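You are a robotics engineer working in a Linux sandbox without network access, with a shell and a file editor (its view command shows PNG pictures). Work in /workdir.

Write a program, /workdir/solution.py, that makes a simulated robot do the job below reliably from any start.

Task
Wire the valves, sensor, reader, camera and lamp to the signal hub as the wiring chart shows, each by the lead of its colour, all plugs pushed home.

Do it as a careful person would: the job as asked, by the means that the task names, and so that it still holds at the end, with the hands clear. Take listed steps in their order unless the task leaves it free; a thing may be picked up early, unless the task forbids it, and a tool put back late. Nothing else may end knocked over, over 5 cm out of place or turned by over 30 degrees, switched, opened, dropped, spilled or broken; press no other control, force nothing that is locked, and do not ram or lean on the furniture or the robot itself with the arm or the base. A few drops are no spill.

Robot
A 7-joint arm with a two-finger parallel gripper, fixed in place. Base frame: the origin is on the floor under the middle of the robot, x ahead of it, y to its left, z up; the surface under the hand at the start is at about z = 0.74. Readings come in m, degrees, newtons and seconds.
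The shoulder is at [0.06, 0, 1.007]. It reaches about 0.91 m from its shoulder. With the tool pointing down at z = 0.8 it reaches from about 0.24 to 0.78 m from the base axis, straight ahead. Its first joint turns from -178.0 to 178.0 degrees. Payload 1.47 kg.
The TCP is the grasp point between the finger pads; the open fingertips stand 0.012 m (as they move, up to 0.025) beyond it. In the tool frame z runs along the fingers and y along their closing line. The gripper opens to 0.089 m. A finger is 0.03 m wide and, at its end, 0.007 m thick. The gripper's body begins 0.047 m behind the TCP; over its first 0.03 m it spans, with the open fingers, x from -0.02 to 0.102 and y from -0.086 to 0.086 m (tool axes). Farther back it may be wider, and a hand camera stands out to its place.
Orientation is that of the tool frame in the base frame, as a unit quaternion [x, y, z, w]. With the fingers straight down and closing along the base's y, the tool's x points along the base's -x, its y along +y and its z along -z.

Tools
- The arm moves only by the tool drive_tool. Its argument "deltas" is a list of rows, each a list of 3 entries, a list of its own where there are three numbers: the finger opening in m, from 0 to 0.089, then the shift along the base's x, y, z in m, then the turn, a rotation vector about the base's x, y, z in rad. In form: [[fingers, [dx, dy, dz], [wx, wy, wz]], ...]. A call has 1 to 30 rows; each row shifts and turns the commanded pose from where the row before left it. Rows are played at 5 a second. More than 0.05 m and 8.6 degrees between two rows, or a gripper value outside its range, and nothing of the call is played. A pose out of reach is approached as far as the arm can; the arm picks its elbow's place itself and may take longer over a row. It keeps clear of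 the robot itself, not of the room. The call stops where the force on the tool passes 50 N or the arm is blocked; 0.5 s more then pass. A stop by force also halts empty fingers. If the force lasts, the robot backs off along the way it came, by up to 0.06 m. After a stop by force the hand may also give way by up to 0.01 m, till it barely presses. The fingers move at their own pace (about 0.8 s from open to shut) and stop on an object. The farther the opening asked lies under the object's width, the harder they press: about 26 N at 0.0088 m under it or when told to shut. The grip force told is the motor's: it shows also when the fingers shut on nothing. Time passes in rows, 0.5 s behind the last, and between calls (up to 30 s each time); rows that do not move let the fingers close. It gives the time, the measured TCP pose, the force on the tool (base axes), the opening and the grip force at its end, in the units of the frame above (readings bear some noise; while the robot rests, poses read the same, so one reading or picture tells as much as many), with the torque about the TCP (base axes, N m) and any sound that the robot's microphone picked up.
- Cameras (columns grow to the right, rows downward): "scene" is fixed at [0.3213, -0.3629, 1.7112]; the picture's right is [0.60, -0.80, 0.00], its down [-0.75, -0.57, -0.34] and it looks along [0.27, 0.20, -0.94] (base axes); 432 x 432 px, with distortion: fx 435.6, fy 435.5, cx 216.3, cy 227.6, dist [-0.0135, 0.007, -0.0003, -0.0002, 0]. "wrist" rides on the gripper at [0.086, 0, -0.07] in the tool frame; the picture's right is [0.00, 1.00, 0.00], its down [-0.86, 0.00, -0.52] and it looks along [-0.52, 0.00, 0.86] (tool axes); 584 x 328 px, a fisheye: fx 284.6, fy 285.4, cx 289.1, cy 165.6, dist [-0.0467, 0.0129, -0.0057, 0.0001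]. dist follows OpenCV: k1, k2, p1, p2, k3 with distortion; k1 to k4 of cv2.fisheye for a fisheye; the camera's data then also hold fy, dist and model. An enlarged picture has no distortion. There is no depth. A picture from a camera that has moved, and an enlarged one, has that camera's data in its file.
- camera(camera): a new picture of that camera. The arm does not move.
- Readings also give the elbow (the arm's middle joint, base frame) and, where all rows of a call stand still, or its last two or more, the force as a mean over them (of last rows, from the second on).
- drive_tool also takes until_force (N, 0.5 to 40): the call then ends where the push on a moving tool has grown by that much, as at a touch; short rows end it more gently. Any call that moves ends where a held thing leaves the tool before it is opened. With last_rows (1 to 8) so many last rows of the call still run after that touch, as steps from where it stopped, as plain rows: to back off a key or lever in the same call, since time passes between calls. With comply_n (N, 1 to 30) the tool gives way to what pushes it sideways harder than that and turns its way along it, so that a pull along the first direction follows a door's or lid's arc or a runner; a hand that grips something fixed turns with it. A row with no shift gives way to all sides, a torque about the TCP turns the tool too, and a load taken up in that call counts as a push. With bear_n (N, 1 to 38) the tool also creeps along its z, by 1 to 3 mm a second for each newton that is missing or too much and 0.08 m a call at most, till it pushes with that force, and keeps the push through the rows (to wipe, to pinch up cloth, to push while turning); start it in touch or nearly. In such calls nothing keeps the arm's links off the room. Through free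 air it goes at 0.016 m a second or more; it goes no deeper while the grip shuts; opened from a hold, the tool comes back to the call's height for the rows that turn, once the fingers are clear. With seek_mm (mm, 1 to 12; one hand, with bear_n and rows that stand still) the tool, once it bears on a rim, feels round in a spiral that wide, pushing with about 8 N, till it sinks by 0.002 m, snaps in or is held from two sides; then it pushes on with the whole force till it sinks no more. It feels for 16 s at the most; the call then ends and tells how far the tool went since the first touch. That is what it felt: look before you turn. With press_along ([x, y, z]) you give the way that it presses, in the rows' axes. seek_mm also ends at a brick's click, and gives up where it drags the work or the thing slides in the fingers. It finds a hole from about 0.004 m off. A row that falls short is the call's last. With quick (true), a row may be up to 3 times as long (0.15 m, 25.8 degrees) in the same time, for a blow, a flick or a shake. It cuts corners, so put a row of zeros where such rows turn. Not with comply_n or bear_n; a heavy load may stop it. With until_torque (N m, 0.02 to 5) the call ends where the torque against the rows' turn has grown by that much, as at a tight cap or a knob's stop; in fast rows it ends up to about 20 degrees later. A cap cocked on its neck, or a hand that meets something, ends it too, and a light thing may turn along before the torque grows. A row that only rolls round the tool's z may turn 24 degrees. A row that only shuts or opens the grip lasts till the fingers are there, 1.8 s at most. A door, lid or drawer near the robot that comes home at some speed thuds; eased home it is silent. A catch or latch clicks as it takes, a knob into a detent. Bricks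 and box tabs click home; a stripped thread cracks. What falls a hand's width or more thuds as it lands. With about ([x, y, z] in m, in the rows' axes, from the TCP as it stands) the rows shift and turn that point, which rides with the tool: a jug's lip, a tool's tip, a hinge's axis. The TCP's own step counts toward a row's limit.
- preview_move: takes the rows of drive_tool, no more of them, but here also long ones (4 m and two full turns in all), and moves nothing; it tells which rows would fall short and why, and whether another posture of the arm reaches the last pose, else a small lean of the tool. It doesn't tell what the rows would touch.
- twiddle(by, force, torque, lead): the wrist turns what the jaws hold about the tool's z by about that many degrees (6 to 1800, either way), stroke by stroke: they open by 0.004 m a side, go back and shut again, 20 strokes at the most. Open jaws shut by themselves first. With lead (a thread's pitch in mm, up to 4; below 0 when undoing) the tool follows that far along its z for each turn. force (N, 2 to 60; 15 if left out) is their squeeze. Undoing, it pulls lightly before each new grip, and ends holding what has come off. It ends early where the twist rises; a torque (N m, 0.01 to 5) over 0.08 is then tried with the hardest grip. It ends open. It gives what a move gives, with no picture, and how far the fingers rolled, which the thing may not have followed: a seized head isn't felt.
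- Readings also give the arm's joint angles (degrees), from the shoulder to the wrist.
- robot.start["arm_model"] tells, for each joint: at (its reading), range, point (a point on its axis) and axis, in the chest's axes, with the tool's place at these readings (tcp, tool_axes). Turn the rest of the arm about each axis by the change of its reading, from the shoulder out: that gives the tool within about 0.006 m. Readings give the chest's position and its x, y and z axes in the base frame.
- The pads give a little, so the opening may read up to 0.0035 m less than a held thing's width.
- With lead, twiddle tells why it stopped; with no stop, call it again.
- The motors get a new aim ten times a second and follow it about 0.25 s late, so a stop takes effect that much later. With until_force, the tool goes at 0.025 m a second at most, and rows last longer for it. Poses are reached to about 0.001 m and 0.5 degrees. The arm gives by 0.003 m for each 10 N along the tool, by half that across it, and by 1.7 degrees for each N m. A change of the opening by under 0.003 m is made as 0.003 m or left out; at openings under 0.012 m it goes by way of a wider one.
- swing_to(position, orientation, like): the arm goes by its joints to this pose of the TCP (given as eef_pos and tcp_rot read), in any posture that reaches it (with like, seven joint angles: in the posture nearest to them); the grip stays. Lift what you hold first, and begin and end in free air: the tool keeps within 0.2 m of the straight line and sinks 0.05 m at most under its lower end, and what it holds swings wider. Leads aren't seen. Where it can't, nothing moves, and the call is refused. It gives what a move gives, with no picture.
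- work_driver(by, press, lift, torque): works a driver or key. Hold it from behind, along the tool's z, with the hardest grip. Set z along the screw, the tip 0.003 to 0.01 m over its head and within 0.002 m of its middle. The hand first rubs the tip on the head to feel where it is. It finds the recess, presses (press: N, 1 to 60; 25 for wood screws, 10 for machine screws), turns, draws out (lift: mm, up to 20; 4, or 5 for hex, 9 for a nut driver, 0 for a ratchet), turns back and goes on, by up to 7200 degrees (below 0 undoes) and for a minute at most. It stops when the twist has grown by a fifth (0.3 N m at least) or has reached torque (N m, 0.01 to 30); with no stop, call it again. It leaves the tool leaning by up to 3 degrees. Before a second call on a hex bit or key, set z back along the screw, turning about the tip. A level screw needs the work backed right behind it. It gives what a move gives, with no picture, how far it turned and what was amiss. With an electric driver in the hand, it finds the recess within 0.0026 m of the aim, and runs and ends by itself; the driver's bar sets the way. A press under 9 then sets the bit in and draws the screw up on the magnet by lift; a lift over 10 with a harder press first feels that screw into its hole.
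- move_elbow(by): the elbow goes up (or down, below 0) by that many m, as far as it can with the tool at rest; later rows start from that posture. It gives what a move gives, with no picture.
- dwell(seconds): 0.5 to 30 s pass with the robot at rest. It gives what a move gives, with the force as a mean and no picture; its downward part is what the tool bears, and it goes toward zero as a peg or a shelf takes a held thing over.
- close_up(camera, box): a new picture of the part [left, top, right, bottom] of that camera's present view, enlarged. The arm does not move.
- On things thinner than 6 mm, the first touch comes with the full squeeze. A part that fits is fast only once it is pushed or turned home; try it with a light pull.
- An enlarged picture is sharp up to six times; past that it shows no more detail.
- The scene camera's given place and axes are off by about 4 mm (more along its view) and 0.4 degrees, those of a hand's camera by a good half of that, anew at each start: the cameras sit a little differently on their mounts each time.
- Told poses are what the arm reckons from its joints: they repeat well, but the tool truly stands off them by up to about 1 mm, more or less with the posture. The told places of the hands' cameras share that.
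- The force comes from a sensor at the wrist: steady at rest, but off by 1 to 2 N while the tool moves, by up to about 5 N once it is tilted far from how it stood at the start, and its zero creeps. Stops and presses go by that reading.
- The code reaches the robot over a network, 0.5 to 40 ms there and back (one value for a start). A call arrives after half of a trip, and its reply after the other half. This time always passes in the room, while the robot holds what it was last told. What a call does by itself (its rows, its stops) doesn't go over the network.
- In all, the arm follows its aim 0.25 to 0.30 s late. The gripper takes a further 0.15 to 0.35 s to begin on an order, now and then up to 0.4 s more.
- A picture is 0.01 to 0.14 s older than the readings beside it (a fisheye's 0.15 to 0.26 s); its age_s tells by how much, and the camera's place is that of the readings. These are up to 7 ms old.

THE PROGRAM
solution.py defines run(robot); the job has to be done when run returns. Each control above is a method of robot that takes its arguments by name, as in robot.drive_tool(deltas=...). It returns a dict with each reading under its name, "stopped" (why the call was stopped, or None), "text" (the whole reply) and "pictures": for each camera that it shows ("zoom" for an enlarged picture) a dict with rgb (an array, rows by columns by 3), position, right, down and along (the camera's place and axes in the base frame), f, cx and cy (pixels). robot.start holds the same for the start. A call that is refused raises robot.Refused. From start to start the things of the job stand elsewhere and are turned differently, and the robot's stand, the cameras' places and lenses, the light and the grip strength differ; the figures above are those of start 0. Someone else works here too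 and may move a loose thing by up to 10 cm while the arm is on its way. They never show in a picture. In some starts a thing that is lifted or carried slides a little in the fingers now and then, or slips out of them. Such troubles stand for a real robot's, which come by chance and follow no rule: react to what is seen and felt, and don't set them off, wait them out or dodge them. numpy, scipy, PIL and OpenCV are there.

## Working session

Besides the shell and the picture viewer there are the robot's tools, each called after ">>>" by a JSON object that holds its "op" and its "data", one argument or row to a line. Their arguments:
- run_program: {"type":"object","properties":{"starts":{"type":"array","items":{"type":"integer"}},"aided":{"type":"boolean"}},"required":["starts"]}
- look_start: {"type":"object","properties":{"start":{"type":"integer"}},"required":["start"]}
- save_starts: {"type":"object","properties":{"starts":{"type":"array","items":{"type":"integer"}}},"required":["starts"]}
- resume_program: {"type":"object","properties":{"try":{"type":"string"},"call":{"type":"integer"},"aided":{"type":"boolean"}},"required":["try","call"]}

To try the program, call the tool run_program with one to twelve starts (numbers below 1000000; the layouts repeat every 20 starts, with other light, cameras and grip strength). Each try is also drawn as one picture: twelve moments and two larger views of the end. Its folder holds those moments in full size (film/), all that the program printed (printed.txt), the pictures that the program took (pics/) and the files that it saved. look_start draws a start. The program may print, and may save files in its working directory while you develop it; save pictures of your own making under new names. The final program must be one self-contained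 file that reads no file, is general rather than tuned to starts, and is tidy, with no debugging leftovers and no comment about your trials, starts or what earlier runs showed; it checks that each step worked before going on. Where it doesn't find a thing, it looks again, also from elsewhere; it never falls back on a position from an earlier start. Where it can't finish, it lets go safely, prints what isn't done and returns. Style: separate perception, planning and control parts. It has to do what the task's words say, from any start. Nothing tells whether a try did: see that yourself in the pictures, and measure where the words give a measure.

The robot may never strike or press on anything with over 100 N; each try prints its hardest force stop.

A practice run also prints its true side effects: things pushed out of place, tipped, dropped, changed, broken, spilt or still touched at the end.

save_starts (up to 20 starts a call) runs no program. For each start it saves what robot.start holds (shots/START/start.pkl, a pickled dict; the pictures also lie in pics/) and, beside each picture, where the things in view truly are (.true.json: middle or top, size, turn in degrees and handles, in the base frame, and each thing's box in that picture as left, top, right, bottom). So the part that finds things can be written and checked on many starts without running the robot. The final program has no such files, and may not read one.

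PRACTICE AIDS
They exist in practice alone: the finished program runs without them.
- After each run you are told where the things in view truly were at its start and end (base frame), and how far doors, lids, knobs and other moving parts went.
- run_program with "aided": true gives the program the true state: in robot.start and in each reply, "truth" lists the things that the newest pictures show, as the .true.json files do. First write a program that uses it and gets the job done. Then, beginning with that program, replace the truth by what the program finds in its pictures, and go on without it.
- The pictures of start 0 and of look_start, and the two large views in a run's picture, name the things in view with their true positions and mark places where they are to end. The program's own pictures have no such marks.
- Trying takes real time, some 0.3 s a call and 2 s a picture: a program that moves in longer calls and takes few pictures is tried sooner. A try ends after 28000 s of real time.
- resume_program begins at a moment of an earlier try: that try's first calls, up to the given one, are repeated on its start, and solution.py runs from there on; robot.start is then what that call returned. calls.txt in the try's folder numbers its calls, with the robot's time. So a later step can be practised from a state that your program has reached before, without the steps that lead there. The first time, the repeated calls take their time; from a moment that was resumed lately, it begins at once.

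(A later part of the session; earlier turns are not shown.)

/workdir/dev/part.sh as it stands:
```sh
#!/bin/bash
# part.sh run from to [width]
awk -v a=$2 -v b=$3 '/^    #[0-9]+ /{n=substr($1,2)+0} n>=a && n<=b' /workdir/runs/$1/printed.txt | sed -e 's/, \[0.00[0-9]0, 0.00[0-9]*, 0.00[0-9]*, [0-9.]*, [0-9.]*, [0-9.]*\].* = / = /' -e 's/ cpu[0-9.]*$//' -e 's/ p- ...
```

```bash
cd /workdir/dev; ls ../runs | grep 017; python over.py 017_start32 | cut -c1-330; python over.py 017_start35 | cut -c1-330
```

```text
017_start24
017_start27
017_start30
017_start31
017_start32
017_start35
017_start36
017_start37
017_start38
017_start40
017_start42
017_start59
===== 017_start32
 ~ ~ ~ SCAN AUDIT
#33 276s greD [588,-311,746 y1] g0.74 t0.10 IN <snap> -0.8/9
#59 389s purD [674,-271,746 y8] hang-purple0.2 g0.87 t0.10 IN <snap> -0.4/7
#85 501s blaD [660,-156,746 y2] g0.39 t0.10 IN <snap> -0.6/10
#115 634s greH5 [566,-252,746 y79] hang-black1.0 g0.34 t0.10 IN <snap> 0.2/9
#147 825s purH6 [663,-218,746 y15] g0.40 t0.10 IN <pop> seek touch !purple plug did not go into hub 6.
#201 1862s bluH1* [668,139,746 y-6] t0.10 TOW(669,115 y-12)
#217 1940s bluD ~ [675,191,746 y-6] g0.34 t0.10 IN <snap> -0.3/9
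#247 2075s redD [618,80,746 y6] g0.34 t0.10 IN <snap> -0.3/8
#274 2606s yelH3 [677,-60,746 y3] hang-black0.2 g0.19 t0.10 IN touch <snap> -0.1/7
#324 2821s redH2* [623,21,746 y-38] t0.10 TOW(569,75 y-34)
#341 2903s yelD [674,-8,746 y4] g0.34 t0.10 IN <snap> -0.2/7
#374 3484s redH2 [567,69,746 y-44] g0.18 t0.10 IN <snap> -0.3/8
#400 3607s bluH1 [690,106,746 y-6] hang-yellow1.0 hang-black1.0 g0.68 t0.15 IN <snap> -0.4/7
Traceback (most recent call last):
SystemError: time limit
END 3736 s real
===== 017_start35
 ~ ~ ~ SCAN AUDIT
#33 260s greD [605,-438,746 y-11] t0.10 TOW(631,-456 y-14)
#49 363s blaD* [619,-211,746 y-19] t0.10 TOW(570,-181 y-15)
#65 454s greH5 [616,-387,746 y-11] g0.17 t0.10 IN <snap> -0.1/9
#94 591s greD* [612,-439,746 y-51] t0.12 TOW(651,-493 y-52)
#110 686s purD [609,-335,746 y-2] g0.55 t0.10 IN <snap> 0.0/10
#137 788s purH6 [615,-277,746 y18] hang-green1.0 g1.78 t0.25 TOW(670,-265 y16)
#154 890s purH6 [672,-258,746 y24] g0.18 t0.10 IN <snap> 0.1/9
#181 985s blaD [598,-203,746 y-20] g0.34 t0.10 IN <snap> -0.5/10
#213 1774s blaH4 [636,-153,746 y31] g0.17 t0.10 IN <snap> -0.5/10
#244 1932s yelH3 [654,-113,746 y-3] g0.17 t0.10 IN <snap> 0.0/9
#271 2062s redH2 [675,0,746 y32] g0.17 t0.10 IN <snap> -0.2/7
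#301 2624s redD* [650,46,746 y32] t0.10 TOW(630,88 y44)
#317 2692s yelD [698,-57,746 y24] hang-red1.0 hang-yellow0.2 hang-black1.0 g- t2.44 UNPLUG:redH2(670,10 y29) <pop>
#334 2783s yelD [695,-60,746 y4] g0.34 t0.10 IN <snap> -0.7/7
#361 2913s redH2 [671,11,746 y30] g0.31 t0.18 IN <snap> -0.5/8
#388 3467s bluH1 [618,122,746 y3] g0.17 t0.10 IN <snap> -0.5/8
#414 3578s redD [628,83,746 y44] g0.34 t0.10 IN <snap> -0.8/9
Traceback (most recent call last):
SystemError: time limit
END 3689 s real
```

```bash
cd /workdir/dev; ls ../runs/017_start24 | head -5; ls ../runs/017_start24 | wc -l; tail -c 600 ../runs/017_start24/printed.txt 2>/dev/null; for s in 30 32 35 42; do grep -o "^    #[0-9]* [a-z_]* [0-9]* .* [0-9]\{2,\}\.[0-9]s " ../runs/017_start$s/printed.txt | awk '{t=$NF; sub("s","",t); if (t+0>60) printf "%s:%s ", $1,t} END{print ""}'; done; ./part.sh 017_start32 152 200 200 | grep -v -e STATE -e find_plugs -e "look_down" -e camera
```

```text
p0004.pkl
p0004.png
p0006.pkl
p0006.png
p0008.pkl
286
  STATE 397 [('red', [(0, 0.0), (0, 0.0)]), ('blue', [(0, 0.0), (0, 0.0)]), ('yellow', [(1, -0.001), (1, -0.0009)]), ('black', [(1, -0.0005), (1, -0.0006)]), ('green', [(1, -0.0002), (1, 0.0001)]), ('purple', [(1, -0.0001), (1, 0.0002)])]
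> advance [3] [3018s]
  PLAN redH2(666,-7,24) bluH1(609,90,12) bluD(600,142,12) redD(608,54,30) c0.19  cpu0.0
> look_down [[ 0.666 -0.007  0.747]] [3018s]
    #398 drive_tool 4 {} 3.2s t=1075.3 (656.7,-7.4,923.7 y-0.7 p0.2 r0.1) F[-0.09 -0.36  1.06] o30.0 j[ 49  69 -93  83  69  95 145] 
    #399 camera 0 {} 8.4s TRUE (695,33,780 y0 t90) (695,-125,780 y0 t90)
#317:87.7 #400:83.9 #401:76.8 
#169:63.5 #177:64.9 #262:94.8 #362:387.6 
#285:75.0 
#391:389.7 
#152 8 (639.6,-224.7,841.0 y17.9 p-11.8 r0.1) F[-0.09  0.02  0.19] o29.6 
#153 close_up 0 {'box': [179, 1, 397, 219]} 1.8s TRUE 
  fit_lying_plug[[pic151, pic149, pic153], (664.1,-220.7,746.3 y12.0), purple, Rail] = [(663.9,-218.4,746.3 y15.8), 0.9038]
  inspect = purple@(663.9,-218.4,746.3 y15.8)
  worst_cover[[red, blue, yellow, black, green, purple], purple@(663.9,-218.4,746.3 y15.8)->H6, dict] = None
  plan_grip[purple@(663.9,-218.4,746.3 y15.8)] = Grip((639.1,-225.4,768.1 y15.8 p-15.0 r-0.0) o31.0 t19.0 c0.40)
  plan_tow[purple@(663.9,-218.4,746.3 y15.8)] = Grip((646.7,-223.3,771.0 y15.8 p-14.0 r0.0) o31.0 t19.0 c0.10)
> plug_in [purple@(663.9,-218.4,746.3 y15.8)->H6, Grip((639.1,-225.4,768.1 y15.8 p-15.0 r-0.0) o31.0 t19.0 c0.40)] [848s]
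> take [(663.9,-218.4,746.3 y15.8), Grip((639.1,-225.4,768.1 y15.8 p-15.0 r-0.0) o31.0 t19.0 c0.40)] [848s]
#154 2 (625.1,-229.5,820.9 y16.1 p-14.9 r-0.3) F[-0.2 -0.1  0.3] o29.6 
#155 7 {'until_force': 4.0} (633.6,-226.6,789.7 y15.9 p-15.3 r0.2) F[-0.8  0.1  0.8] o29.6 
#156 8 {'until_force': 3.0} (638.2,-227.0,774.4 y16.0 p-15.4 r-0.2) F[-0.3 -1.1  1.6] o30.0 stopped in row 8: the force on the tool changed by as much as was asked; the commanded pose now lies on the 
#157 3 {'until_force': 6.0} (638.6,-224.2,768.5 y16.0 p-15.4 r-0.2) F[ 0.2 -1.4  2. ] o30.0 
#158 3 (638.4,-224.6,768.4 y15.8 p-15.4 r-0.0) F[-0.11 -0.24  2.13] o20.0 
> carry [H6] [874s]
#159 11 {'until_force': 6.0} (649.1,-195.4,828.1 y-0.0 p-15.4 r0.2) F[ 0.2  0.  -0.4] o19.6 heard: pop
> insert [H6] [888s]
> aim [H6] [888s]
#160 2 {'until_force': 6.0} (648.9,-196.8,791.7 y-0.0 p-15.4 r0.1) F[0.3 0.  0.4] o18.9 
#161 1 (648.9,-196.7,792.0 y-0.0 p-15.4 r0.2) F[0.05 0.03 0.23] o18.9 
#162 close_up 0 {'box': [207, 161, 371, 325]} 2.1s TRUE 
  fit_held_plug[pic162, (675.2,-196.6,769.9 y0.0 p0.0 r0.2), purple, False] = [(675.6,-197.6,771.3 y0.2 p-1.3 r0.2), 0.6785]
  aim = (709.4,-196.0,778.8 y0.0)
> push_home [(709.4,-196.0,778.8 y0.0), 0.0030] [902s]
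#163 3 (657.1,-195.2,800.8 y-0.0 p-14.1 r-0.6) F[ 0.  -3.4  0.7] o19.2 
#164 3 (662.2,-193.8,799.0 y0.0 p-14.0 r-0.2) F[-1.   0.  -0.2] o20.4 
#165 3 (667.3,-194.6,800.2 y0.0 p-14.1 r-0.2) F[-0.5  0.1  0. ] o20.4 
#166 7 {'bear_n': 10.0} (672.9,-196.0,802.0 y0.0 p-13.8 r-0.2) F[-7.97  2.18  3.23] o20.0 
#167 3 (673.0,-195.9,802.1 y-0.1 p-13.6 r-0.2) F[-11.44   2.37   4.06] o20.0 
#168 3 (673.1,-195.7,802.2 y-0.3 p-13.4 r-0.3) F[-9.44  0.18  0.96] o20.0 
#169 2 {'bear_n': 22.0, 'seek_mm': 3} (678.0,-194.5,811.8 y1.7 p-5.2 r-2.0) F[-9.31 -0.66  0.38] o19.6 the tool went since the first touch: [0.0048, 0.001, 0.0098]
#170 9 {'bear_n': 22.0} (679.8,-194.9,812.4 y1.4 p-4.4 r-1.9) F[-20.02   3.02   1.33] o19.2 
#171 9 {'bear_n': 32.0} (682.5,-195.1,813.8 y1.7 p-3.9 r-1.7) F[-30.18   6.47   5.2 ] o19.2 
#172 3 (682.0,-194.4,813.1 y1.5 p-5.1 r-2.4) F[-7.28 -2.39 -3.37] o19.2 
#173 3 (681.8,-194.4,813.0 y1.5 p-5.4 r-2.2) F[-5.37 -2.05 -2.8 ] o19.2 
#174 3 (681.6,-194.5,812.9 y1.6 p-5.6 r-2.3) F[-3.39 -1.55 -1.91] o19.2 
  push_home = [False, 0.0049]
> withdraw [] [1025s]
#175 1 {'until_force': 25.0} (667.2,-192.1,814.8 y2.1 p-6.2 r-1.9) F[ 0.  -0.2 -0.1] o19.2 
> touch_housing [H6] [1030s]
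#176 3 {'until_force': 6.0} (649.8,-194.5,788.9 y-0.1 p-13.9 r0.0) F[ 0.2 -0.2 -0.4] o19.2 
#177 22 {'until_force': 3.0} (673.0,-195.0,787.9 y-0.1 p-14.3 r-0.1) F[-0.8  0.5  0.1] o19.2 stopped in row 18: the force on the tool changed by as much as was asked; the commanded pose now lies on th
#178 3 (663.4,-194.4,788.1 y-0.1 p-14.3 r-0.1) F[ 0.  -0.1  0.2] o19.2 
> aim [H6] [1689s]
#179 1 {'until_force': 6.0} (652.2,-194.5,791.2 y-0.1 p-14.0 r0.0) F[ 0.   0.3 -0.3] o19.2 
#180 1 (652.1,-195.0,791.1 y-0.1 p-13.8 r0.0) F[-0.07  0.13 -0.15] o19.2 
#181 close_up 0 {'box': [203, 159, 371, 327]} 4.7s TRUE 
  fit_held_plug[pic181, (675.3,-196.1,769.7 y0.0 p0.3 r0.0), purple, True] = [(675.5,-196.4,763.2 y0.1 p3.2 r0.1), 0.5562]
  aim = (709.4,-196.0,778.8 y0.0)
> push_home [(709.4,-196.0,778.8 y0.0), 0.0050] [1706s]
#182 3 (658.5,-195.6,805.4 y-0.1 p-17.2 r0.1) F[-0.2 -0.1 -0.4] o19.2 
#183 2 (662.9,-194.2,805.0 y-0.1 p-17.2 r0.1) F[-0.4  0.1  0.3] o19.2 
#184 3 (668.8,-194.2,805.6 y-0.1 p-17.2 r0.1) F[-0.5 -0.3  0. ] o19.2 
#185 7 {'bear_n': 10.0} (674.7,-195.0,806.5 y-0.3 p-16.8 r0.2) F[-7.75  2.13  3.02] o19.2 
#186 3 (674.8,-194.9,806.7 y-0.4 p-16.6 r0.1) F[-10.28   1.97   2.71] o19.2 
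#187 3 (674.9,-194.8,806.7 y-0.5 p-16.4 r0.1) F[-10.3    1.99   2.77] o19.2 
#188 3 (675.0,-194.7,806.8 y-0.5 p-16.4 r-0.0) F[-9.18  0.37  1.04] o19.2 
#189 9 {'bear_n': 22.0} (676.4,-194.7,807.2 y-0.5 p-15.7 r-0.1) F[-20.96   3.5    3.91] o19.2 
#190 9 {'bear_n': 32.0} (681.4,-194.6,807.3 y-0.4 p-15.4 r0.0) F[-28.96   6.11   6.51] o19.2 
#191 3 (681.0,-194.1,806.9 y-0.6 p-16.4 r-0.4) F[-6.05 -3.39 -3.45] o19.2 
#192 3 (680.9,-194.3,806.8 y-0.7 p-16.4 r-0.3) F[-6.27 -1.69 -1.63] o19.2 
#193 3 (680.8,-194.2,806.7 y-0.5 p-16.7 r-0.4) F[-1.73 -3.23 -2.9 ] o19.2 
#194 3 (680.8,-194.3,806.7 y-0.4 p-16.7 r-0.2) F[-4.8  -0.96 -0.42] o19.2 
  push_home = [False, 0.0039]
> withdraw [] [1804s]
#195 1 {'until_force': 25.0} (665.7,-192.5,807.9 y-0.2 p-17.1 r0.0) F[0.1 0.1 0. ] o18.9 
> __exit__ [type, Trouble, traceback] [1812s]
> lay [(663.9,-218.4,746.3 y15.8), 0.0680] [1812s]
#196 9 {'until_force': 6.0} (640.1,-223.8,832.7 y15.6 p-16.9 r-0.1) F[-0.2 -0.2  0.3] o18.9 
#197 12 {'until_force': 3.0} (639.7,-223.5,773.8 y15.6 p-17.0 r-0.2) F[-1.   0.3  2.1] o18.9 
#198 3 (639.3,-223.5,772.8 y15.6 p-17.0 r-0.2) F[-0.43  0.01  1.02] o26.6 
#199 5 (621.5,-228.7,835.1 y15.5 p-17.0 r-0.2) F[-0.4  0.2  0.3] o26.6 
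Setback: the purple plug did not go into hub 6.
> advance [3] [1852s]
  PLAN bluD(674,192,-6) purH6(664,-218,16) blaH4(658,-100,24) yelH3(675,-59,6) redD(617,80,6) yelD(671,-7,6) redH2(621,28,6) bluH1(675,144,12) c0.87 THREAT blue@(675.0,144.3,746.3 y12.0)->H1
#200 12 (657.0,144.5,924.0 y12.6 p-0.1 r0.1) F[-0.15  0.72  0.29] o30.0 
```

```bash
cd /workdir && wc -l src/*.py && cat build.sh && cat dev/tail.py && cat dev/inject.py
```

```text
  258 src/00_head.py
   93 src/10_view.py
  133 src/20_rail.py
   96 src/30_chart.py
  260 src/40_plugs.py
  206 src/50_plan.py
  187 src/55_order.py
  145 src/60_hand.py
  148 src/62_look.py
  178 src/65_handle.py
  192 src/70_job.py
 1896 total
#!/bin/bash
cd /workdir; cat src/*.py > solution.py
if [ "$1" != final ]; then cat dev/tail.py >> solution.py; fi
if [ -n "$2" ]; then cat "$2" >> solution.py; fi
python -c "import ast;ast.parse(open('solution.py').read())" && wc -l solution.py


# ---- development logging ----
import pickle as _pickle, time as _time, traceback as _tb
np.set_printoptions(precision=3, suppress=True, linewidth=200)
_T0 = _time.time(); _N = [0]; _PIC = [0]; _COL = [None]
def _show(p):
    e = Rotation.from_matrix(p[:3, :3]).as_euler('ZYX', degrees=True)
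    return f'({p[0,3]*1e3:.1f},{p[1,3]*1e3:.1f},{p[2,3]*1e3:.1f} y{e[0]:.1f} p{e[1]:.1f} r{e[2]:.1f})'
def _sock(s): return 'H' + s.name[-1] if s.name.startswith('hub') else 'D'
def _fmt(x):
    if isinstance(x, np.ndarray) and x.shape == (4, 4): return _show(x)
    if isinstance(x, Grip): return f'Grip({_show(x.tool @ invert(leaning(0)))} o{x.opening*1e3:.1f} t{x.thickness*1e3:.1f} c{x.cost:.2f})'
    if isinstance(x, Surroundings): return f'{x.lead.colour}@{_show(x.plug)}' + ''.join(f' hang-{c}{v:.1f}' for c, v in x.hanging.items() if v > .1)
    if isinstance(x, Lead): return x.colour
    if isinstance(x, Step): return f'{x.lead.colour}@{_show(x.plug)}->{_sock(x.socket)}'
    if isinstance(x, Socket): return _sock(x)
    if isinstance(x, (list, tuple)): return '[' + ', '.join(_fmt(y) for y in x[:6]) + (f' ..{len(x)}' if len(x) > 6 else '') + ']'
    if isinstance(x, (float, np.floating)): return f'{x:.4f}'
    if isinstance(x, np.ndarray) and x.size > 20: return f'<{x.shape}>'
    if isinstance(x, (str, int, bool, np.bool_, np.ndarray, type(None))): return str(x)
    if isinstance(x, View): return f'pic{getattr(x, "n", "?")}'
    return type(x).__name__
class _Robot:
    def __init__(s, r): s.r = r; s.start = r.start; s.Refused = r.Refused
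    def __getattr__(s, name):
        def call(**kw):
            t = _time.time(); rep = getattr(s.r, name)(**kw); _N[0] += 1
            opts = {k: v for k, v in kw.items() if k not in ('deltas', 'press_along', 'orientation', 'camera')}
            line = f'    #{_N[0]} {name} {len(kw.get("deltas", ""))} {opts} {_time.time() - t:.1f}s'
            if 'eef_pos' in rep:
                T = frame(rep['eef_pos'], Rotation.from_quat(rep['tcp_rot']).as_matrix())
                line += f' t={rep.get("time_s")} {_show(T @ invert(leaning(0)))} F{np.array(rep.get("mean force", rep["force"]))} o{rep["opening"]*1e3:.1f} j{np.round(rep["joint angles"]).astype(int)}'
            known = ('time_s', 'eef_pos', 'tcp_rot', 'force', 'mean force', 'moment', 'opening', 'grip_force', 'joint angles', 'elbow', 'chest', 'joints allow')
            if not rep.get('pictures'): line += ' ' + ' | '.join(l for l in rep['text'].split('\n') if not l.startswith(known))
            if rep.get('stopped'): line += ' STOPPED ' + str(rep['stopped'])
            for c, p in (rep.get('pictures') or {}).items():
                p = dict(p); _PIC[0] = _N[0]; cv2.imwrite(f'p{_N[0]:04d}.png', p.pop('rgb')[..., ::-1]); _pickle.dump(p, open(f'p{_N[0]:04d}.pkl', 'wb'))
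            if rep.get('pictures') and 'truth' in rep:
                _pickle.dump(rep['truth'], open(f't{_N[0]:04d}.pkl', 'wb'))
                if _COL[0]: line += ' TRUE ' + ' '.join(f"({t['centre'][0]*1e3:.0f},{t['centre'][1]*1e3:.0f},{t['centre'][2]*1e3:.0f} y{t.get('yaw',-90)+90:.0f} t{t.get('tilt')})" for t in rep['truth'] if t['name'] == _COL[0] + ' plug')
            print(line, flush=True)
            return rep
        return call
_view_of = Hand.view_of
def _vo(self, reply):
    v = _view_of(self, reply); v.n = _PIC[0]; return v
Hand.view_of = _vo
_DEPTH = [0]
def _trace(owner, name, enter=False, quiet=False):
    f = owner.get(name) if isinstance(owner, dict) else getattr(owner, name, None)
    if f is None: return
    def g(*a, **k):
        if enter and len(a) > 1 and isinstance(a[1], Lead): _COL[0] = a[1].colour
        if enter and len(a) > 1 and isinstance(a[1], Step): _COL[0] = a[1].lead.colour
        if enter: print(f'> {name} {_fmt(a[1:])} [{_time.time() - _T0:.0f}s]', flush=True)
        t = _time.process_time(); _DEPTH[0] += quiet
        try: r = f(*a, **k)
        finally: _DEPTH[0] -= quiet
        if not _DEPTH[0] and (r is not None or not enter): print(f'  {name}{"" if enter else _fmt(a)[:170]} = {_fmt(r)} cpu{_time.process_time() - t:.1f}', flush=True)
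        return r
    if isinstance(owner, dict): owner[name] = g
    else: setattr(owner, name, g)
for _n in ('find_hub', 'calibrate', 'read_chart', 'plan_grip', 'plan_tow', 'match_chart', 'worst_cover', 'crosses', 'fit_lying_plug', 'fit_held_plug', 'fit_seated_plug'): _trace(globals(), _n)
_trace(globals(), 'plan_spot', quiet=True)
for _c in (Wiring, Lookout, Handling):
    for _n, _f in list(vars(_c).items()):
        if callable(_f) and (not _n.startswith('_') or _n == '__exit__') and _n not in ('tool_for', 'lead_along', 'give_way', 'handling', 'steps', 'views_of'): _trace(_c, _n, enter=True)
_Plan = Plan
class Plan(_Plan):
    def __init__(s, steps, place):
        t = _time.process_time(); super().__init__(steps, place)
        if not _DEPTH[0] and s.steps:
            v = s.threatened()
            print('  PLAN', ' '.join(f'{x.lead.colour[:3]}{_sock(x.socket)}({x.plug[0,3]*1e3:.0f},{x.plug[1,3]*1e3:.0f},{yaw_of(x.plug):.0f})' for x in s.steps), f'c{s.cost:.2f}', 'THREAT ' + _fmt(v) if v else '', f'cpu{_time.process_time() - t:.1f}', flush=True)
_advance = Wiring.advance
def _adv(self, patience):
    if _time.time() - _T0 > _LIMIT: raise SystemError('time limit')
    print('  STATE', _N[0], [(l.colour, [(int(s.filled), round(float(s.home_gap), 4)) for s in l.sockets]) for l in self.leads])
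    return _advance(self, patience)
Wiring.advance = _adv
_LIMIT = 3600
_survey = survey
def survey(hand, offset):
    r = _survey(hand, offset); rail, leads = r
    print('SURVEY', _show(rail.pose), hand.mount_error * 1e3, hand.balance, [(l.colour, [(s.name, round(rail.along(s.pose), 4)) for s in l.sockets], PLUG_KINDS.index(l.kind)) for l in leads])
    _pickle.dump(dict(face=rail.pose, mount=hand.mount_error, balance=hand.balance, hand_mount=hand.mount, hub=[(s.pose, PLUG_KINDS.index(s.kind)) for s in rail.hub], dev=[(s.pose, PLUG_KINDS.index(s.kind)) for s in rail.devices],
                      leads=[(l.colour, [rail.sockets.index(s) for s in l.sockets]) for l in leads]), open('survey.pkl', 'wb'))
    return r
_find_plugs = TableMap.find_plugs
def _fp(self, colour, width):
    r = _find_plugs(self, colour, width)
    if colour == _COL[0]: print('  find_plugs', colour, _fmt(r))
    return r
TableMap.find_plugs = _fp
_run = run
def run(robot):
    try: _run(_Robot(robot))
    except Exception: _tb.print_exc(file=__import__('sys').stdout)
    print((' ' * 1500 + '\n') + 'END', round(_time.time() - _T0), 's real')

_inspect = Lookout.inspect; _FAKED = [0]
def _ins(self, step):
    a = _inspect(self, step)
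    if not _FAKED[0] and not step.lead.kind.keyed and int(abs(self.rail.pose[1, 3]) * 1e4) % 3 == 0:
        _FAKED[0] = 1; step.on_side = True; print('FAKE on side')
    return a
Lookout.inspect = _ins
```

```bash
cd /workdir && cat src/00_head.py src/60_hand.py src/65_handle.py
```

```text
"""Wire the devices on the rail to the signal hub as the wiring chart shows.

Perception   finds the sockets, calibrates the hand camera on them, reads the chart and fits a
             model of a plug to its outline, on the table and between the fingers.
Planning     picks the order of the leads, a grip that is clear of everything, and the arm's posture.
Control      moves the hand, takes a plug and pushes it home by force.
The job at the end of the file ties the three together and checks each step.

Lengths are in metres, angles in degrees. Poses are 4 x 4 matrices. A plug's frame lies in the middle
of its body's front face and a socket's frame in the middle of its mouth; both have x along the
way in and z up.
"""
import functools
import itertools
from dataclasses import dataclass, field

import cv2
import numpy as np
from scipy import ndimage
from scipy.optimize import least_squares, linear_sum_assignment
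from scipy.spatial.transform import Rotation
from scipy.special import ndtr

# ======================================================================================
# The parts
# ======================================================================================

TABLE_GUESS = 0.74
SOCKET_HEIGHT = 0.040
HUB_PITCH = 0.040
HUB_PLACES = (2.5 - np.arange(6)) * HUB_PITCH
HOUSING_HEIGHT = 0.082

BODY_LENGTH = 0.032
BODY_HEIGHT = 0.015
BODY_ROUNDING = 0.003
BOOT_LENGTH = 0.011
BOOT_RADII = (0.00475, 0.00285)
PLUG_LENGTH = BODY_LENGTH + BOOT_LENGTH
CORD_RADIUS = 0.002
CORD_LEG = 0.17
SAME_PLUG = 0.013

FINGER_REACH = 0.0245
FINGER_HALF_WIDTH = 0.015
WIDE_OPEN = 0.089

HUES = {"red": 357.0, "yellow": 48.0, "green": 138.0, "blue": 221.0, "purple": 268.0}
COLOURS = (*HUES, "black")


@dataclass(frozen=True)
class PlugKind:
    """A kind of plug: the mouth of its socket, the width of its body, the length of its tip."""
    mouth: tuple
    width: float
    tip: float
    keyed: bool


PLUG_KINDS = (
    PlugKind((0.0065, 0.0065), 0.015, 0.0095, False),
    PlugKind((0.0045, 0.0045), 0.015, 0.0140, False),
    PlugKind((0.0134, 0.0057), 0.019, 0.0090, True),
    PlugKind((0.0131, 0.0092), 0.019, 0.0130, True),
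)


@dataclass(eq=False)
class Socket:
    """A socket: whether a plug is in it and was seen to be home, the gap that the plug showed
    when it had just gone home, and what it has taken to fill the socket."""
    pose: np.ndarray
    kind: PlugKind
    name: str = "a socket"
    filled: bool = False
    home: bool = False
    home_gap: float = 0.0
    setbacks: int = 0
    tows: int = 0
    unplugs: int = 0
    grips: list = field(default_factory=list)

    def gap(self, plug):
        """How far a plug stands out."""
        return -(invert(self.pose) @ plug)[0, 3]


@dataclass(eq=False)
class Lead:
    """A row of the chart, and where its loose plugs were last seen. Its sockets are listed from left to right."""
    colour: str
    sockets: list
    last_seen: list = field(default_factory=list)

    @property
    def kind(self):
        return self.sockets[0].kind

    @property
    def open_sockets(self):
        return [socket for socket in self.sockets if not socket.filled]

    @property
    def missing(self):
        return max(len(self.open_sockets) - len(self.last_seen), 0)

    def nearest(self, plug):
        return min(self.last_seen, key=lambda old: apart(old, plug), default=None)

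    def is_new(self, plug):
        return all(apart(old, plug) > 2 * SAME_PLUG for old in self.last_seen)

    def note(self, found):
        """Keep the loose plugs that were just seen, each in place of the nearest that was seen before."""
        def offset(old):
            return min((apart(old, new) for new in found), default=np.inf)

        others = sorted((old for old in self.last_seen if offset(old) > SAME_PLUG), key=offset, reverse=True)
        self.last_seen = (found + others)[:len(self.open_sockets)]

    def forget(self, plug):
        self.last_seen = [old for old in self.last_seen if old is not self.nearest(plug)]


@dataclass(eq=False)
class Step:
    """A loose plug and the socket that it is meant for. A keyed plug may lie on its narrow side."""
    lead: Lead
    plug: np.ndarray
    socket: Socket
    on_side: bool = False

    @property
    def width(self):
        return BODY_HEIGHT if self.on_side else self.lead.kind.width


@dataclass
class Rail:
    """The row of housings. Its frame lies in their common front face, at the middle of the hub."""
    pose: np.ndarray
    hub: list
    devices: list

    @property
    def sockets(self):
        return self.hub + self.devices

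    @property
    def table(self):
        return self.pose[2, 3] - SOCKET_HEIGHT

    @property
    def yaw(self):
        return yaw_of(self.pose)

    @property
    def ends(self):
        places = [self.along(socket.pose) for socket in self.sockets]
        return min(places) - 0.035, max(places) + 0.035

    def along(self, pose):
        """How far to the left of the hub's middle a pose lies."""
        return (invert(self.pose) @ pose)[1, 3]

    def lying(self, plug):
        """The pose of a plug that lies flat on the table under this one."""
        return level((*plug[:2, 3], self.table + BODY_HEIGHT / 2), yaw_of(plug))


class Trouble(Exception):
    """A step did not work."""


def attempt(step, *arguments):
    """Do a step. Gives its result, or None after telling what went wrong."""
    try:
        return step(*arguments)
    except Trouble as trouble:
        print(f"Setback: {trouble}.")
        return None


# ======================================================================================
# Geometry
# ======================================================================================

def frame(position=(0.0, 0.0, 0.0), rotation=np.eye(3)):
    pose = np.eye(4)
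    pose[:3, :3], pose[:3, 3] = rotation, position
    return pose


def shift(x=0.0, y=0.0, z=0.0):
    return frame((x, y, z))


def turn(axis, degrees):
    return frame(rotation=Rotation.from_euler(axis, degrees, degrees=True).as_matrix())


def nudge(vector):
    """The pose of a shift and a rotation vector in radians."""
    return frame(vector[:3], cv2.Rodrigues(np.array(vector[3:], float))[0])


def invert(pose):
    return frame(-pose[:3, :3].T @ pose[:3, 3], pose[:3, :3].T)


def apply(pose, points):
    return np.asarray(points, float) @ pose[:3, :3].T + pose[:3, 3]


def rotation_between(start, end):
    """The rotation vector, in base axes and radians, that turns one pose into the other."""
    return Rotation.from_matrix(end[:3, :3] @ start[:3, :3].T).as_rotvec()


def distance(a, b):
    return float(np.linalg.norm(a[:3, 3] - b[:3, 3]))


def apart(plug, other):
    """The distance between the middles of two plugs' bodies."""
    return distance(plug @ shift(-BODY_LENGTH / 2), other @ shift(-BODY_LENGTH / 2))


def yaw_of(pose):
    return bearing(pose[:, 0])


def bearing(point):
    return float(np.degrees(np.arctan2(point[1], point[0])))


def level(position, yaw):
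    return frame(position) @ turn("z", yaw)


def leaning(lean):
    """The tool in a level frame: fingers down, camera behind, the wrist leaning back."""
    return turn("y", 180.0 - lean)


def flattened(pose):
    return level(pose[:3, 3], yaw_of(pose))


def wrapped(degrees):
    return (degrees + 180) % 360 - 180


def grid(*axes):
    return np.stack(np.meshgrid(*axes, indexing="ij"), -1).reshape(-1, len(axes))


# ======================================================================================
# Control: the hand
# ======================================================================================

SHUT = 0.0
STILL = ([0.0] * 3, [0.0] * 3)
SWING_PLACE = (0.44, 0.0, 1.03)
SWING_VARIANTS = ((0.0, 0.0, 20), (0.03, 0.02, 15), (-0.03, 0.04, 25), (0.05, 0.06, 20), (0.0, 0.0, 10))


class OutOfReach(Trouble):
    """The arm stopped short of a pose."""


class Hand:
    """The arm, the gripper and the camera on it."""

    def __init__(self, robot):
        self.robot = robot
        self.reading = robot.start
        self.opening = WIDE_OPEN
        self.posture = None
        self.wide = View(robot.start["pictures"]["wrist"])
        self.mount = invert(self.pose) @ self.wide.told
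        self.mount_error = np.zeros(6)
        self.balance = np.ones(3)
        self.sounds = []

    @property
    def pose(self):
        return frame(self.reading["eef_pos"], Rotation.from_quat(self.reading["tcp_rot"]).as_matrix())

    @property
    def force(self):
        return np.array(self.reading.get("mean force", self.reading["force"]), float)

    @property
    def width(self):
        return self.reading["opening"]

    def call(self, control, **arguments):
        """Use one of the robot's controls, and keep what was heard meanwhile."""
        try:
            reply = getattr(self.robot, control)(**arguments)
        except self.robot.Refused as refusal:
            raise Trouble(f"the robot refused: {refusal}") from refusal
        self.sounds += [line for line in reply["text"].splitlines() if line.startswith("heard")]
        return reply

    def heard(self, sound):
        """Whether there was such a sound since this was last asked."""
        heard = any(sound in line for line in self.sounds)
        self.sounds = [line.replace(sound, "") for line in self.sounds]
        return heard

    def drive(self, steps, **options):
        """Play rows of a shift and a turn. False where the robot stopped them early."""
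        rows = [[float(self.opening), list(map(float, move)), list(map(float, spin))] for move, spin in steps]
        for first in range(0, len(rows), 30):
            self.reading = self.call("drive_tool", deltas=rows[first:first + 30], **options)
            if "out of reach" in self.reading["text"]:
                self.posture = None
                raise OutOfReach("a pose is out of reach")
            if self.reading["stopped"]:
                return False
        return True

    def steps(self, waypoints, stride, swivel):
        steps = []
        for start, end in zip((self.pose, *waypoints), waypoints):
            move, spin = end[:3, 3] - start[:3, 3], rotation_between(start, end)
            count = int(max(np.linalg.norm(move) / stride, np.degrees(np.linalg.norm(spin)) / swivel)) + 1
            steps += [(move / count, spin / count)] * count
        return steps

    def move(self, *waypoints, stride=0.04, rest=1):
        """Go through free air."""
        if not self.drive(self.steps(waypoints, stride, 7.0) + [STILL] * rest):
            raise Trouble(f"the arm was stopped: {self.reading['stopped']}")

    def feel(self, *waypoints, force, stride=0.005):
        """Go slowly until the way ends or something resists. True where the way was free."""
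        return self.drive(self.steps(waypoints, stride, 3.0), until_force=force)

    def slide(self, held, target):
        """Shift, without turning, until something held is at a place. The joints then keep their
        direction, and their play does not show."""
        self.move(frame(target[:3, 3] - (self.pose @ held)[:3, 3]) @ self.pose, stride=0.005)

    def set_fingers(self, opening):
        self.opening = opening
        self.drive([STILL] * 3)

    def retire(self):
        """Go high over the table and well back from the rail."""
        away = frame((-0.04 * (self.pose[0, 3] > 0.52), 0.0, max(0.92 - self.pose[2, 3], 0.0)))
        self.move(away @ self.pose, frame(SWING_PLACE) @ leaning(20), rest=0)

    def take_posture(self, posture):
        """Bring the elbow to one side. The arm does not find a way from every place."""
        if posture is self.posture:
            return
        self.retire()
        for ahead, up, lean in SWING_VARIANTS:
            position = np.add(SWING_PLACE, (ahead, 0.0, up)).tolist()
            orientation = Rotation.from_matrix(leaning(lean)[:3, :3]).as_quat().tolist()
            try:
                self.reading = self.call("swing_to", position=position, orientation=orientation, like=list(posture))
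            except Trouble:
                self.move(frame(position) @ leaning(lean), rest=0)
            else:
                self.posture = posture
                return
        raise Trouble("the arm could not change its posture")

    def travel(self, tool):
        """Go to a pose with empty fingers, over the top of the plugs and cords, and come to rest for a picture.
        For that it will do to come near."""
        self.take_posture(choose_posture([tool], self.posture))
        try:
            self.move(tool, rest=2)
        except OutOfReach:
            self.drive([STILL] * 2)

    def viewpoint(self, point, span, lean, yaw, rise=0.0):
        """The tool's pose from which a point shows span away, rise degrees above the picture's middle."""
        tool = turn("z", yaw) @ leaning(lean)
        seen = apply(tool @ self.mount @ turn("x", rise), [0.0, 0.0, span])
        return frame(np.asarray(point) - seen) @ tool

    def view_of(self, reply):
        return View(next(iter(reply["pictures"].values())), self.mount_error, self.balance)

    def look(self):
        return self.view_of(self.call("camera", camera="wrist"))

    def look_closely(self, point, radius):
        """An enlarged picture of what lies within a radius of a point."""
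        camera = self.pose @ self.mount @ nudge(self.mount_error)
        half = int(np.clip(radius * self.wide.focal[0] / distance(camera, frame(point)), 50, 160))
        column, row = np.clip(self.wide.project(point, camera), half, self.wide.size - half).astype(int).tolist()
        box = [column - half, row - half, column + half, row + half]
        return self.view_of(self.call("close_up", camera="wrist", box=box))


# ======================================================================================
# Control: handling a plug
# ======================================================================================

ENTER_FORCE = 10.0
ENTERED = 0.003
CATCH = 0.0055
PUSH_FORCES = (22.0, 32.0)
SEARCHES = (0.003, 0.005)
YIELD = 0.00032
TOW_HEIGHT = 0.03
CARRY_HEIGHT = 0.068


class Handling:
    """One plug from the grip to the letting go, which ends the with-block. After trouble on the way
    it is laid back first. held is its pose in the tool's frame."""

    def __init__(self, hand, rail, lead):
        self.hand, self.rail, self.lead = hand, rail, lead
        self.held = self.refuge = None

    def __enter__(self):
        return self

    def __exit__(self, trouble, *_):
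        hand = self.hand
        if trouble and self.refuge is not None:
            attempt(self.lay, self.refuge, CARRY_HEIGHT)
        if hand.opening == SHUT:
            hand.set_fingers(hand.width + RELEASE_GAP)
        hand.move(hand.pose @ shift(z=-0.065), stride=0.02)

    @property
    def plug(self):
        return self.hand.pose @ self.held

    @property
    def gripping(self):
        return self.hand.width > 0.003

    @property
    def place(self):
        """The plug's pose in the rail's frame."""
        return invert(self.rail.pose) @ self.plug

    def take(self, plug, grip):
        """Come down around a plug and shut the fingers on it."""
        hand, lead = self.hand, self.lead
        hand.opening = grip.opening
        hand.move(grip.tool @ shift(z=-0.07), grip.tool @ shift(z=-0.055), stride=0.02, rest=0)
        hand.feel(grip.tool @ shift(z=-0.022), force=4.0)
        for force in (3.0, 6.0):
            if hand.feel(frame(grip.tool[:3, 3], hand.pose[:3, :3]), force=force, stride=0.003):
                break
            if (invert(grip.tool) @ hand.pose)[2, 3] > -0.005:
                hand.move(hand.pose @ shift(z=-0.0004 * force))
                break
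        else:
            raise Trouble(f"a finger came down on something beside the {lead.colour} plug")
        hand.set_fingers(SHUT)
        if abs(hand.width - grip.thickness) > (0.004 if grip.on_boot else 0.0015):
            raise Trouble(f"the fingers did not shut on the {lead.colour} plug alone")
        held = invert(hand.pose) @ plug
        self.held = shift(held[0, 3], 0.0, held[2, 3]) @ turn("y", np.degrees(np.arctan2(-held[2, 0], held[0, 0])))
        self.refuge = self.rail.lying(plug @ shift(-0.04 * (plug[2, 3] > self.rail.table + 0.03)))

    def tool_for(self, place):
        return self.rail.pose @ place @ invert(self.held)

    def lead_along(self, *places, force=6.0):
        """Take the plug through poses in the rail's frame, stopping if it is lost or its cord holds it back."""
        if not self.hand.feel(*map(self.tool_for, places), force=force, stride=0.02):
            raise Trouble(f"the {self.lead.colour} plug was lost or held back on its way")

    def lay(self, spot, height):
        """Carry the plug at a height over the table to a spot and lower it there, or where the way ends."""
        here, there, up = self.place, invert(self.rail.pose) @ spot, height - SOCKET_HEIGHT
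        self.refuge = None
        try:
            if self.gripping:
                self.lead_along(level((min(here[0, 3], -0.03), here[1, 3], up), yaw_of(here)),
                                level((*there[:2, 3], up), yaw_of(there)), frame((*there[:2, 3], up), there[:3, :3]))
        finally:
            if self.gripping:
                self.hand.feel(frame((0.0, 0.0, spot[2, 3] - self.plug[2, 3])) @ self.hand.pose, force=3.0)
            self.lead.note([self.rail.lying(self.plug)])

    def draw_back(self):
        """Pull a plug that is held by its boot out from between its neighbours."""
        self.lead_along(self.place @ shift(z=0.006), self.place @ shift(-0.04, 0.0, 0.008))

    def carry(self, socket):
        """Bring the plug over the other plugs to its socket."""
        here, up = self.place, CARRY_HEIGHT - SOCKET_HEIGHT
        before, along = -self.lead.kind.tip - 0.021, self.rail.along(socket.pose)
        back = min(here[0, 3], before - 0.01)
        self.lead_along(level((back, here[1, 3], up), yaw_of(here)), shift(back, along, up), shift(before, along, up))

    def touch_housing(self, socket):
        """Learn how far the plug stands out of the fingers by touching the housing under a socket with its tip."""
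        tip, along = self.lead.kind.tip, self.rail.along(socket.pose)
        self.lead_along(shift(-tip - 0.021, along, -0.012))
        if self.hand.feel(self.tool_for(shift(0.012 - tip, along, -0.012)), force=3.0, stride=0.0015):
            raise Trouble(f"the {self.lead.colour} plug has slid too far into the fingers")
        self.held = self.held @ shift(-tip - self.place[0, 3])
        self.hand.move(self.plug @ shift(-0.01) @ invert(self.held), stride=0.005, rest=0)

    def aim(self, socket, touched):
        """From just before and below a socket, measure the plug in the fingers and the mouth in one picture.
        Gives the mouth's pose."""
        hand, lead = self.hand, self.lead
        self.lead_along(shift(-lead.kind.tip - 0.021, self.rail.along(socket.pose), -0.009))
        hand.drive([STILL])
        view = hand.look_closely(apply(self.plug, (-0.008, 0.0, 0.004)), 0.038)
        plug, share = fit_held_plug(view, self.plug, lead, touched)
        room = clearance(socket.pose @ invert(plug) @ hand.pose, hand.width, rail_boxes(self.rail, but=socket))
        if share < 0.25 or room < 0.0 or abs(hand.width - lead.kind.width) > 0.002:
            raise Trouble(f"the {lead.colour} plug does not sit well in the fingers")
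        self.held = invert(hand.pose) @ plug
        mouth = measure_mouth(view, socket.pose, 0.004)
        return socket.pose if mouth is None else mouth[0]

    def push_home(self, mouth, search):
        """Set the plug's tip into a mouth, feeling round for it by search where it meets the rim, and push.
        Gives whether it snapped in, and how far it stayed out."""
        hand, tip, inward = self.hand, self.lead.kind.tip, mouth[:3, 0]

        def outcome():
            return hand.heard("snap"), -(invert(mouth) @ self.plug)[0, 3]

        def push(rows, force, **feeling):
            hand.drive([STILL] * rows, bear_n=force, press_along=list(inward), **feeling)
            return outcome()

        hand.move(mouth @ shift(-tip - 0.013) @ invert(self.held), stride=0.01)
        for gap in (0.008, 0.003):
            hand.slide(self.held @ shift(tip), mouth @ shift(-gap))
        free = hand.force
        hand.heard("snap")
        snapped, gap = push(7, ENTER_FORCE)
        if not snapped and gap > CATCH:
            self.give_way(free - ENTER_FORCE * inward, 2.0)
            snapped, gap = outcome()
        if not snapped and gap > tip - ENTERED:
            snapped, gap = push(2, PUSH_FORCES[0], seek_mm=round(1000 * search))
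        for force in PUSH_FORCES:
            if not snapped and gap < tip - ENTERED:
                snapped, gap = push(9, force)
        self.give_way(free - 1.5 * inward, 3.5)
        return snapped, gap

    def give_way(self, wanted, tolerance):
        """Yield to the force on the tool until it is the wanted one. That frees a tip which the arm's
        springiness has pressed aside, and keeps the arm from springing when it lets go."""
        for _ in range(4):
            load = self.hand.force - wanted
            if np.linalg.norm(load) < tolerance:
                return
            self.hand.drive([(YIELD * load, np.zeros(3)), STILL, STILL])

    def withdraw(self):
        """Pull the plug straight back until its tip is clear of the housing."""
        self.lead_along(shift(min(-self.lead.kind.tip - 0.008 - self.place[0, 3], 0.0)) @ self.place, force=25.0)
        self.hand.heard("pop")

    def insert(self, socket):
        """Aim the plug and push it home. True where it was heard to snap in."""
        for again, search in enumerate(SEARCHES):
            if again:
                self.touch_housing(socket)
            snapped, gap = self.push_home(self.aim(socket, touched=again > 0), search)
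            if snapped or (again and -0.005 < gap < 0.0005):
                return snapped
            self.withdraw()
        raise Trouble(f"the {self.lead.colour} plug did not go into {socket.name}")
```

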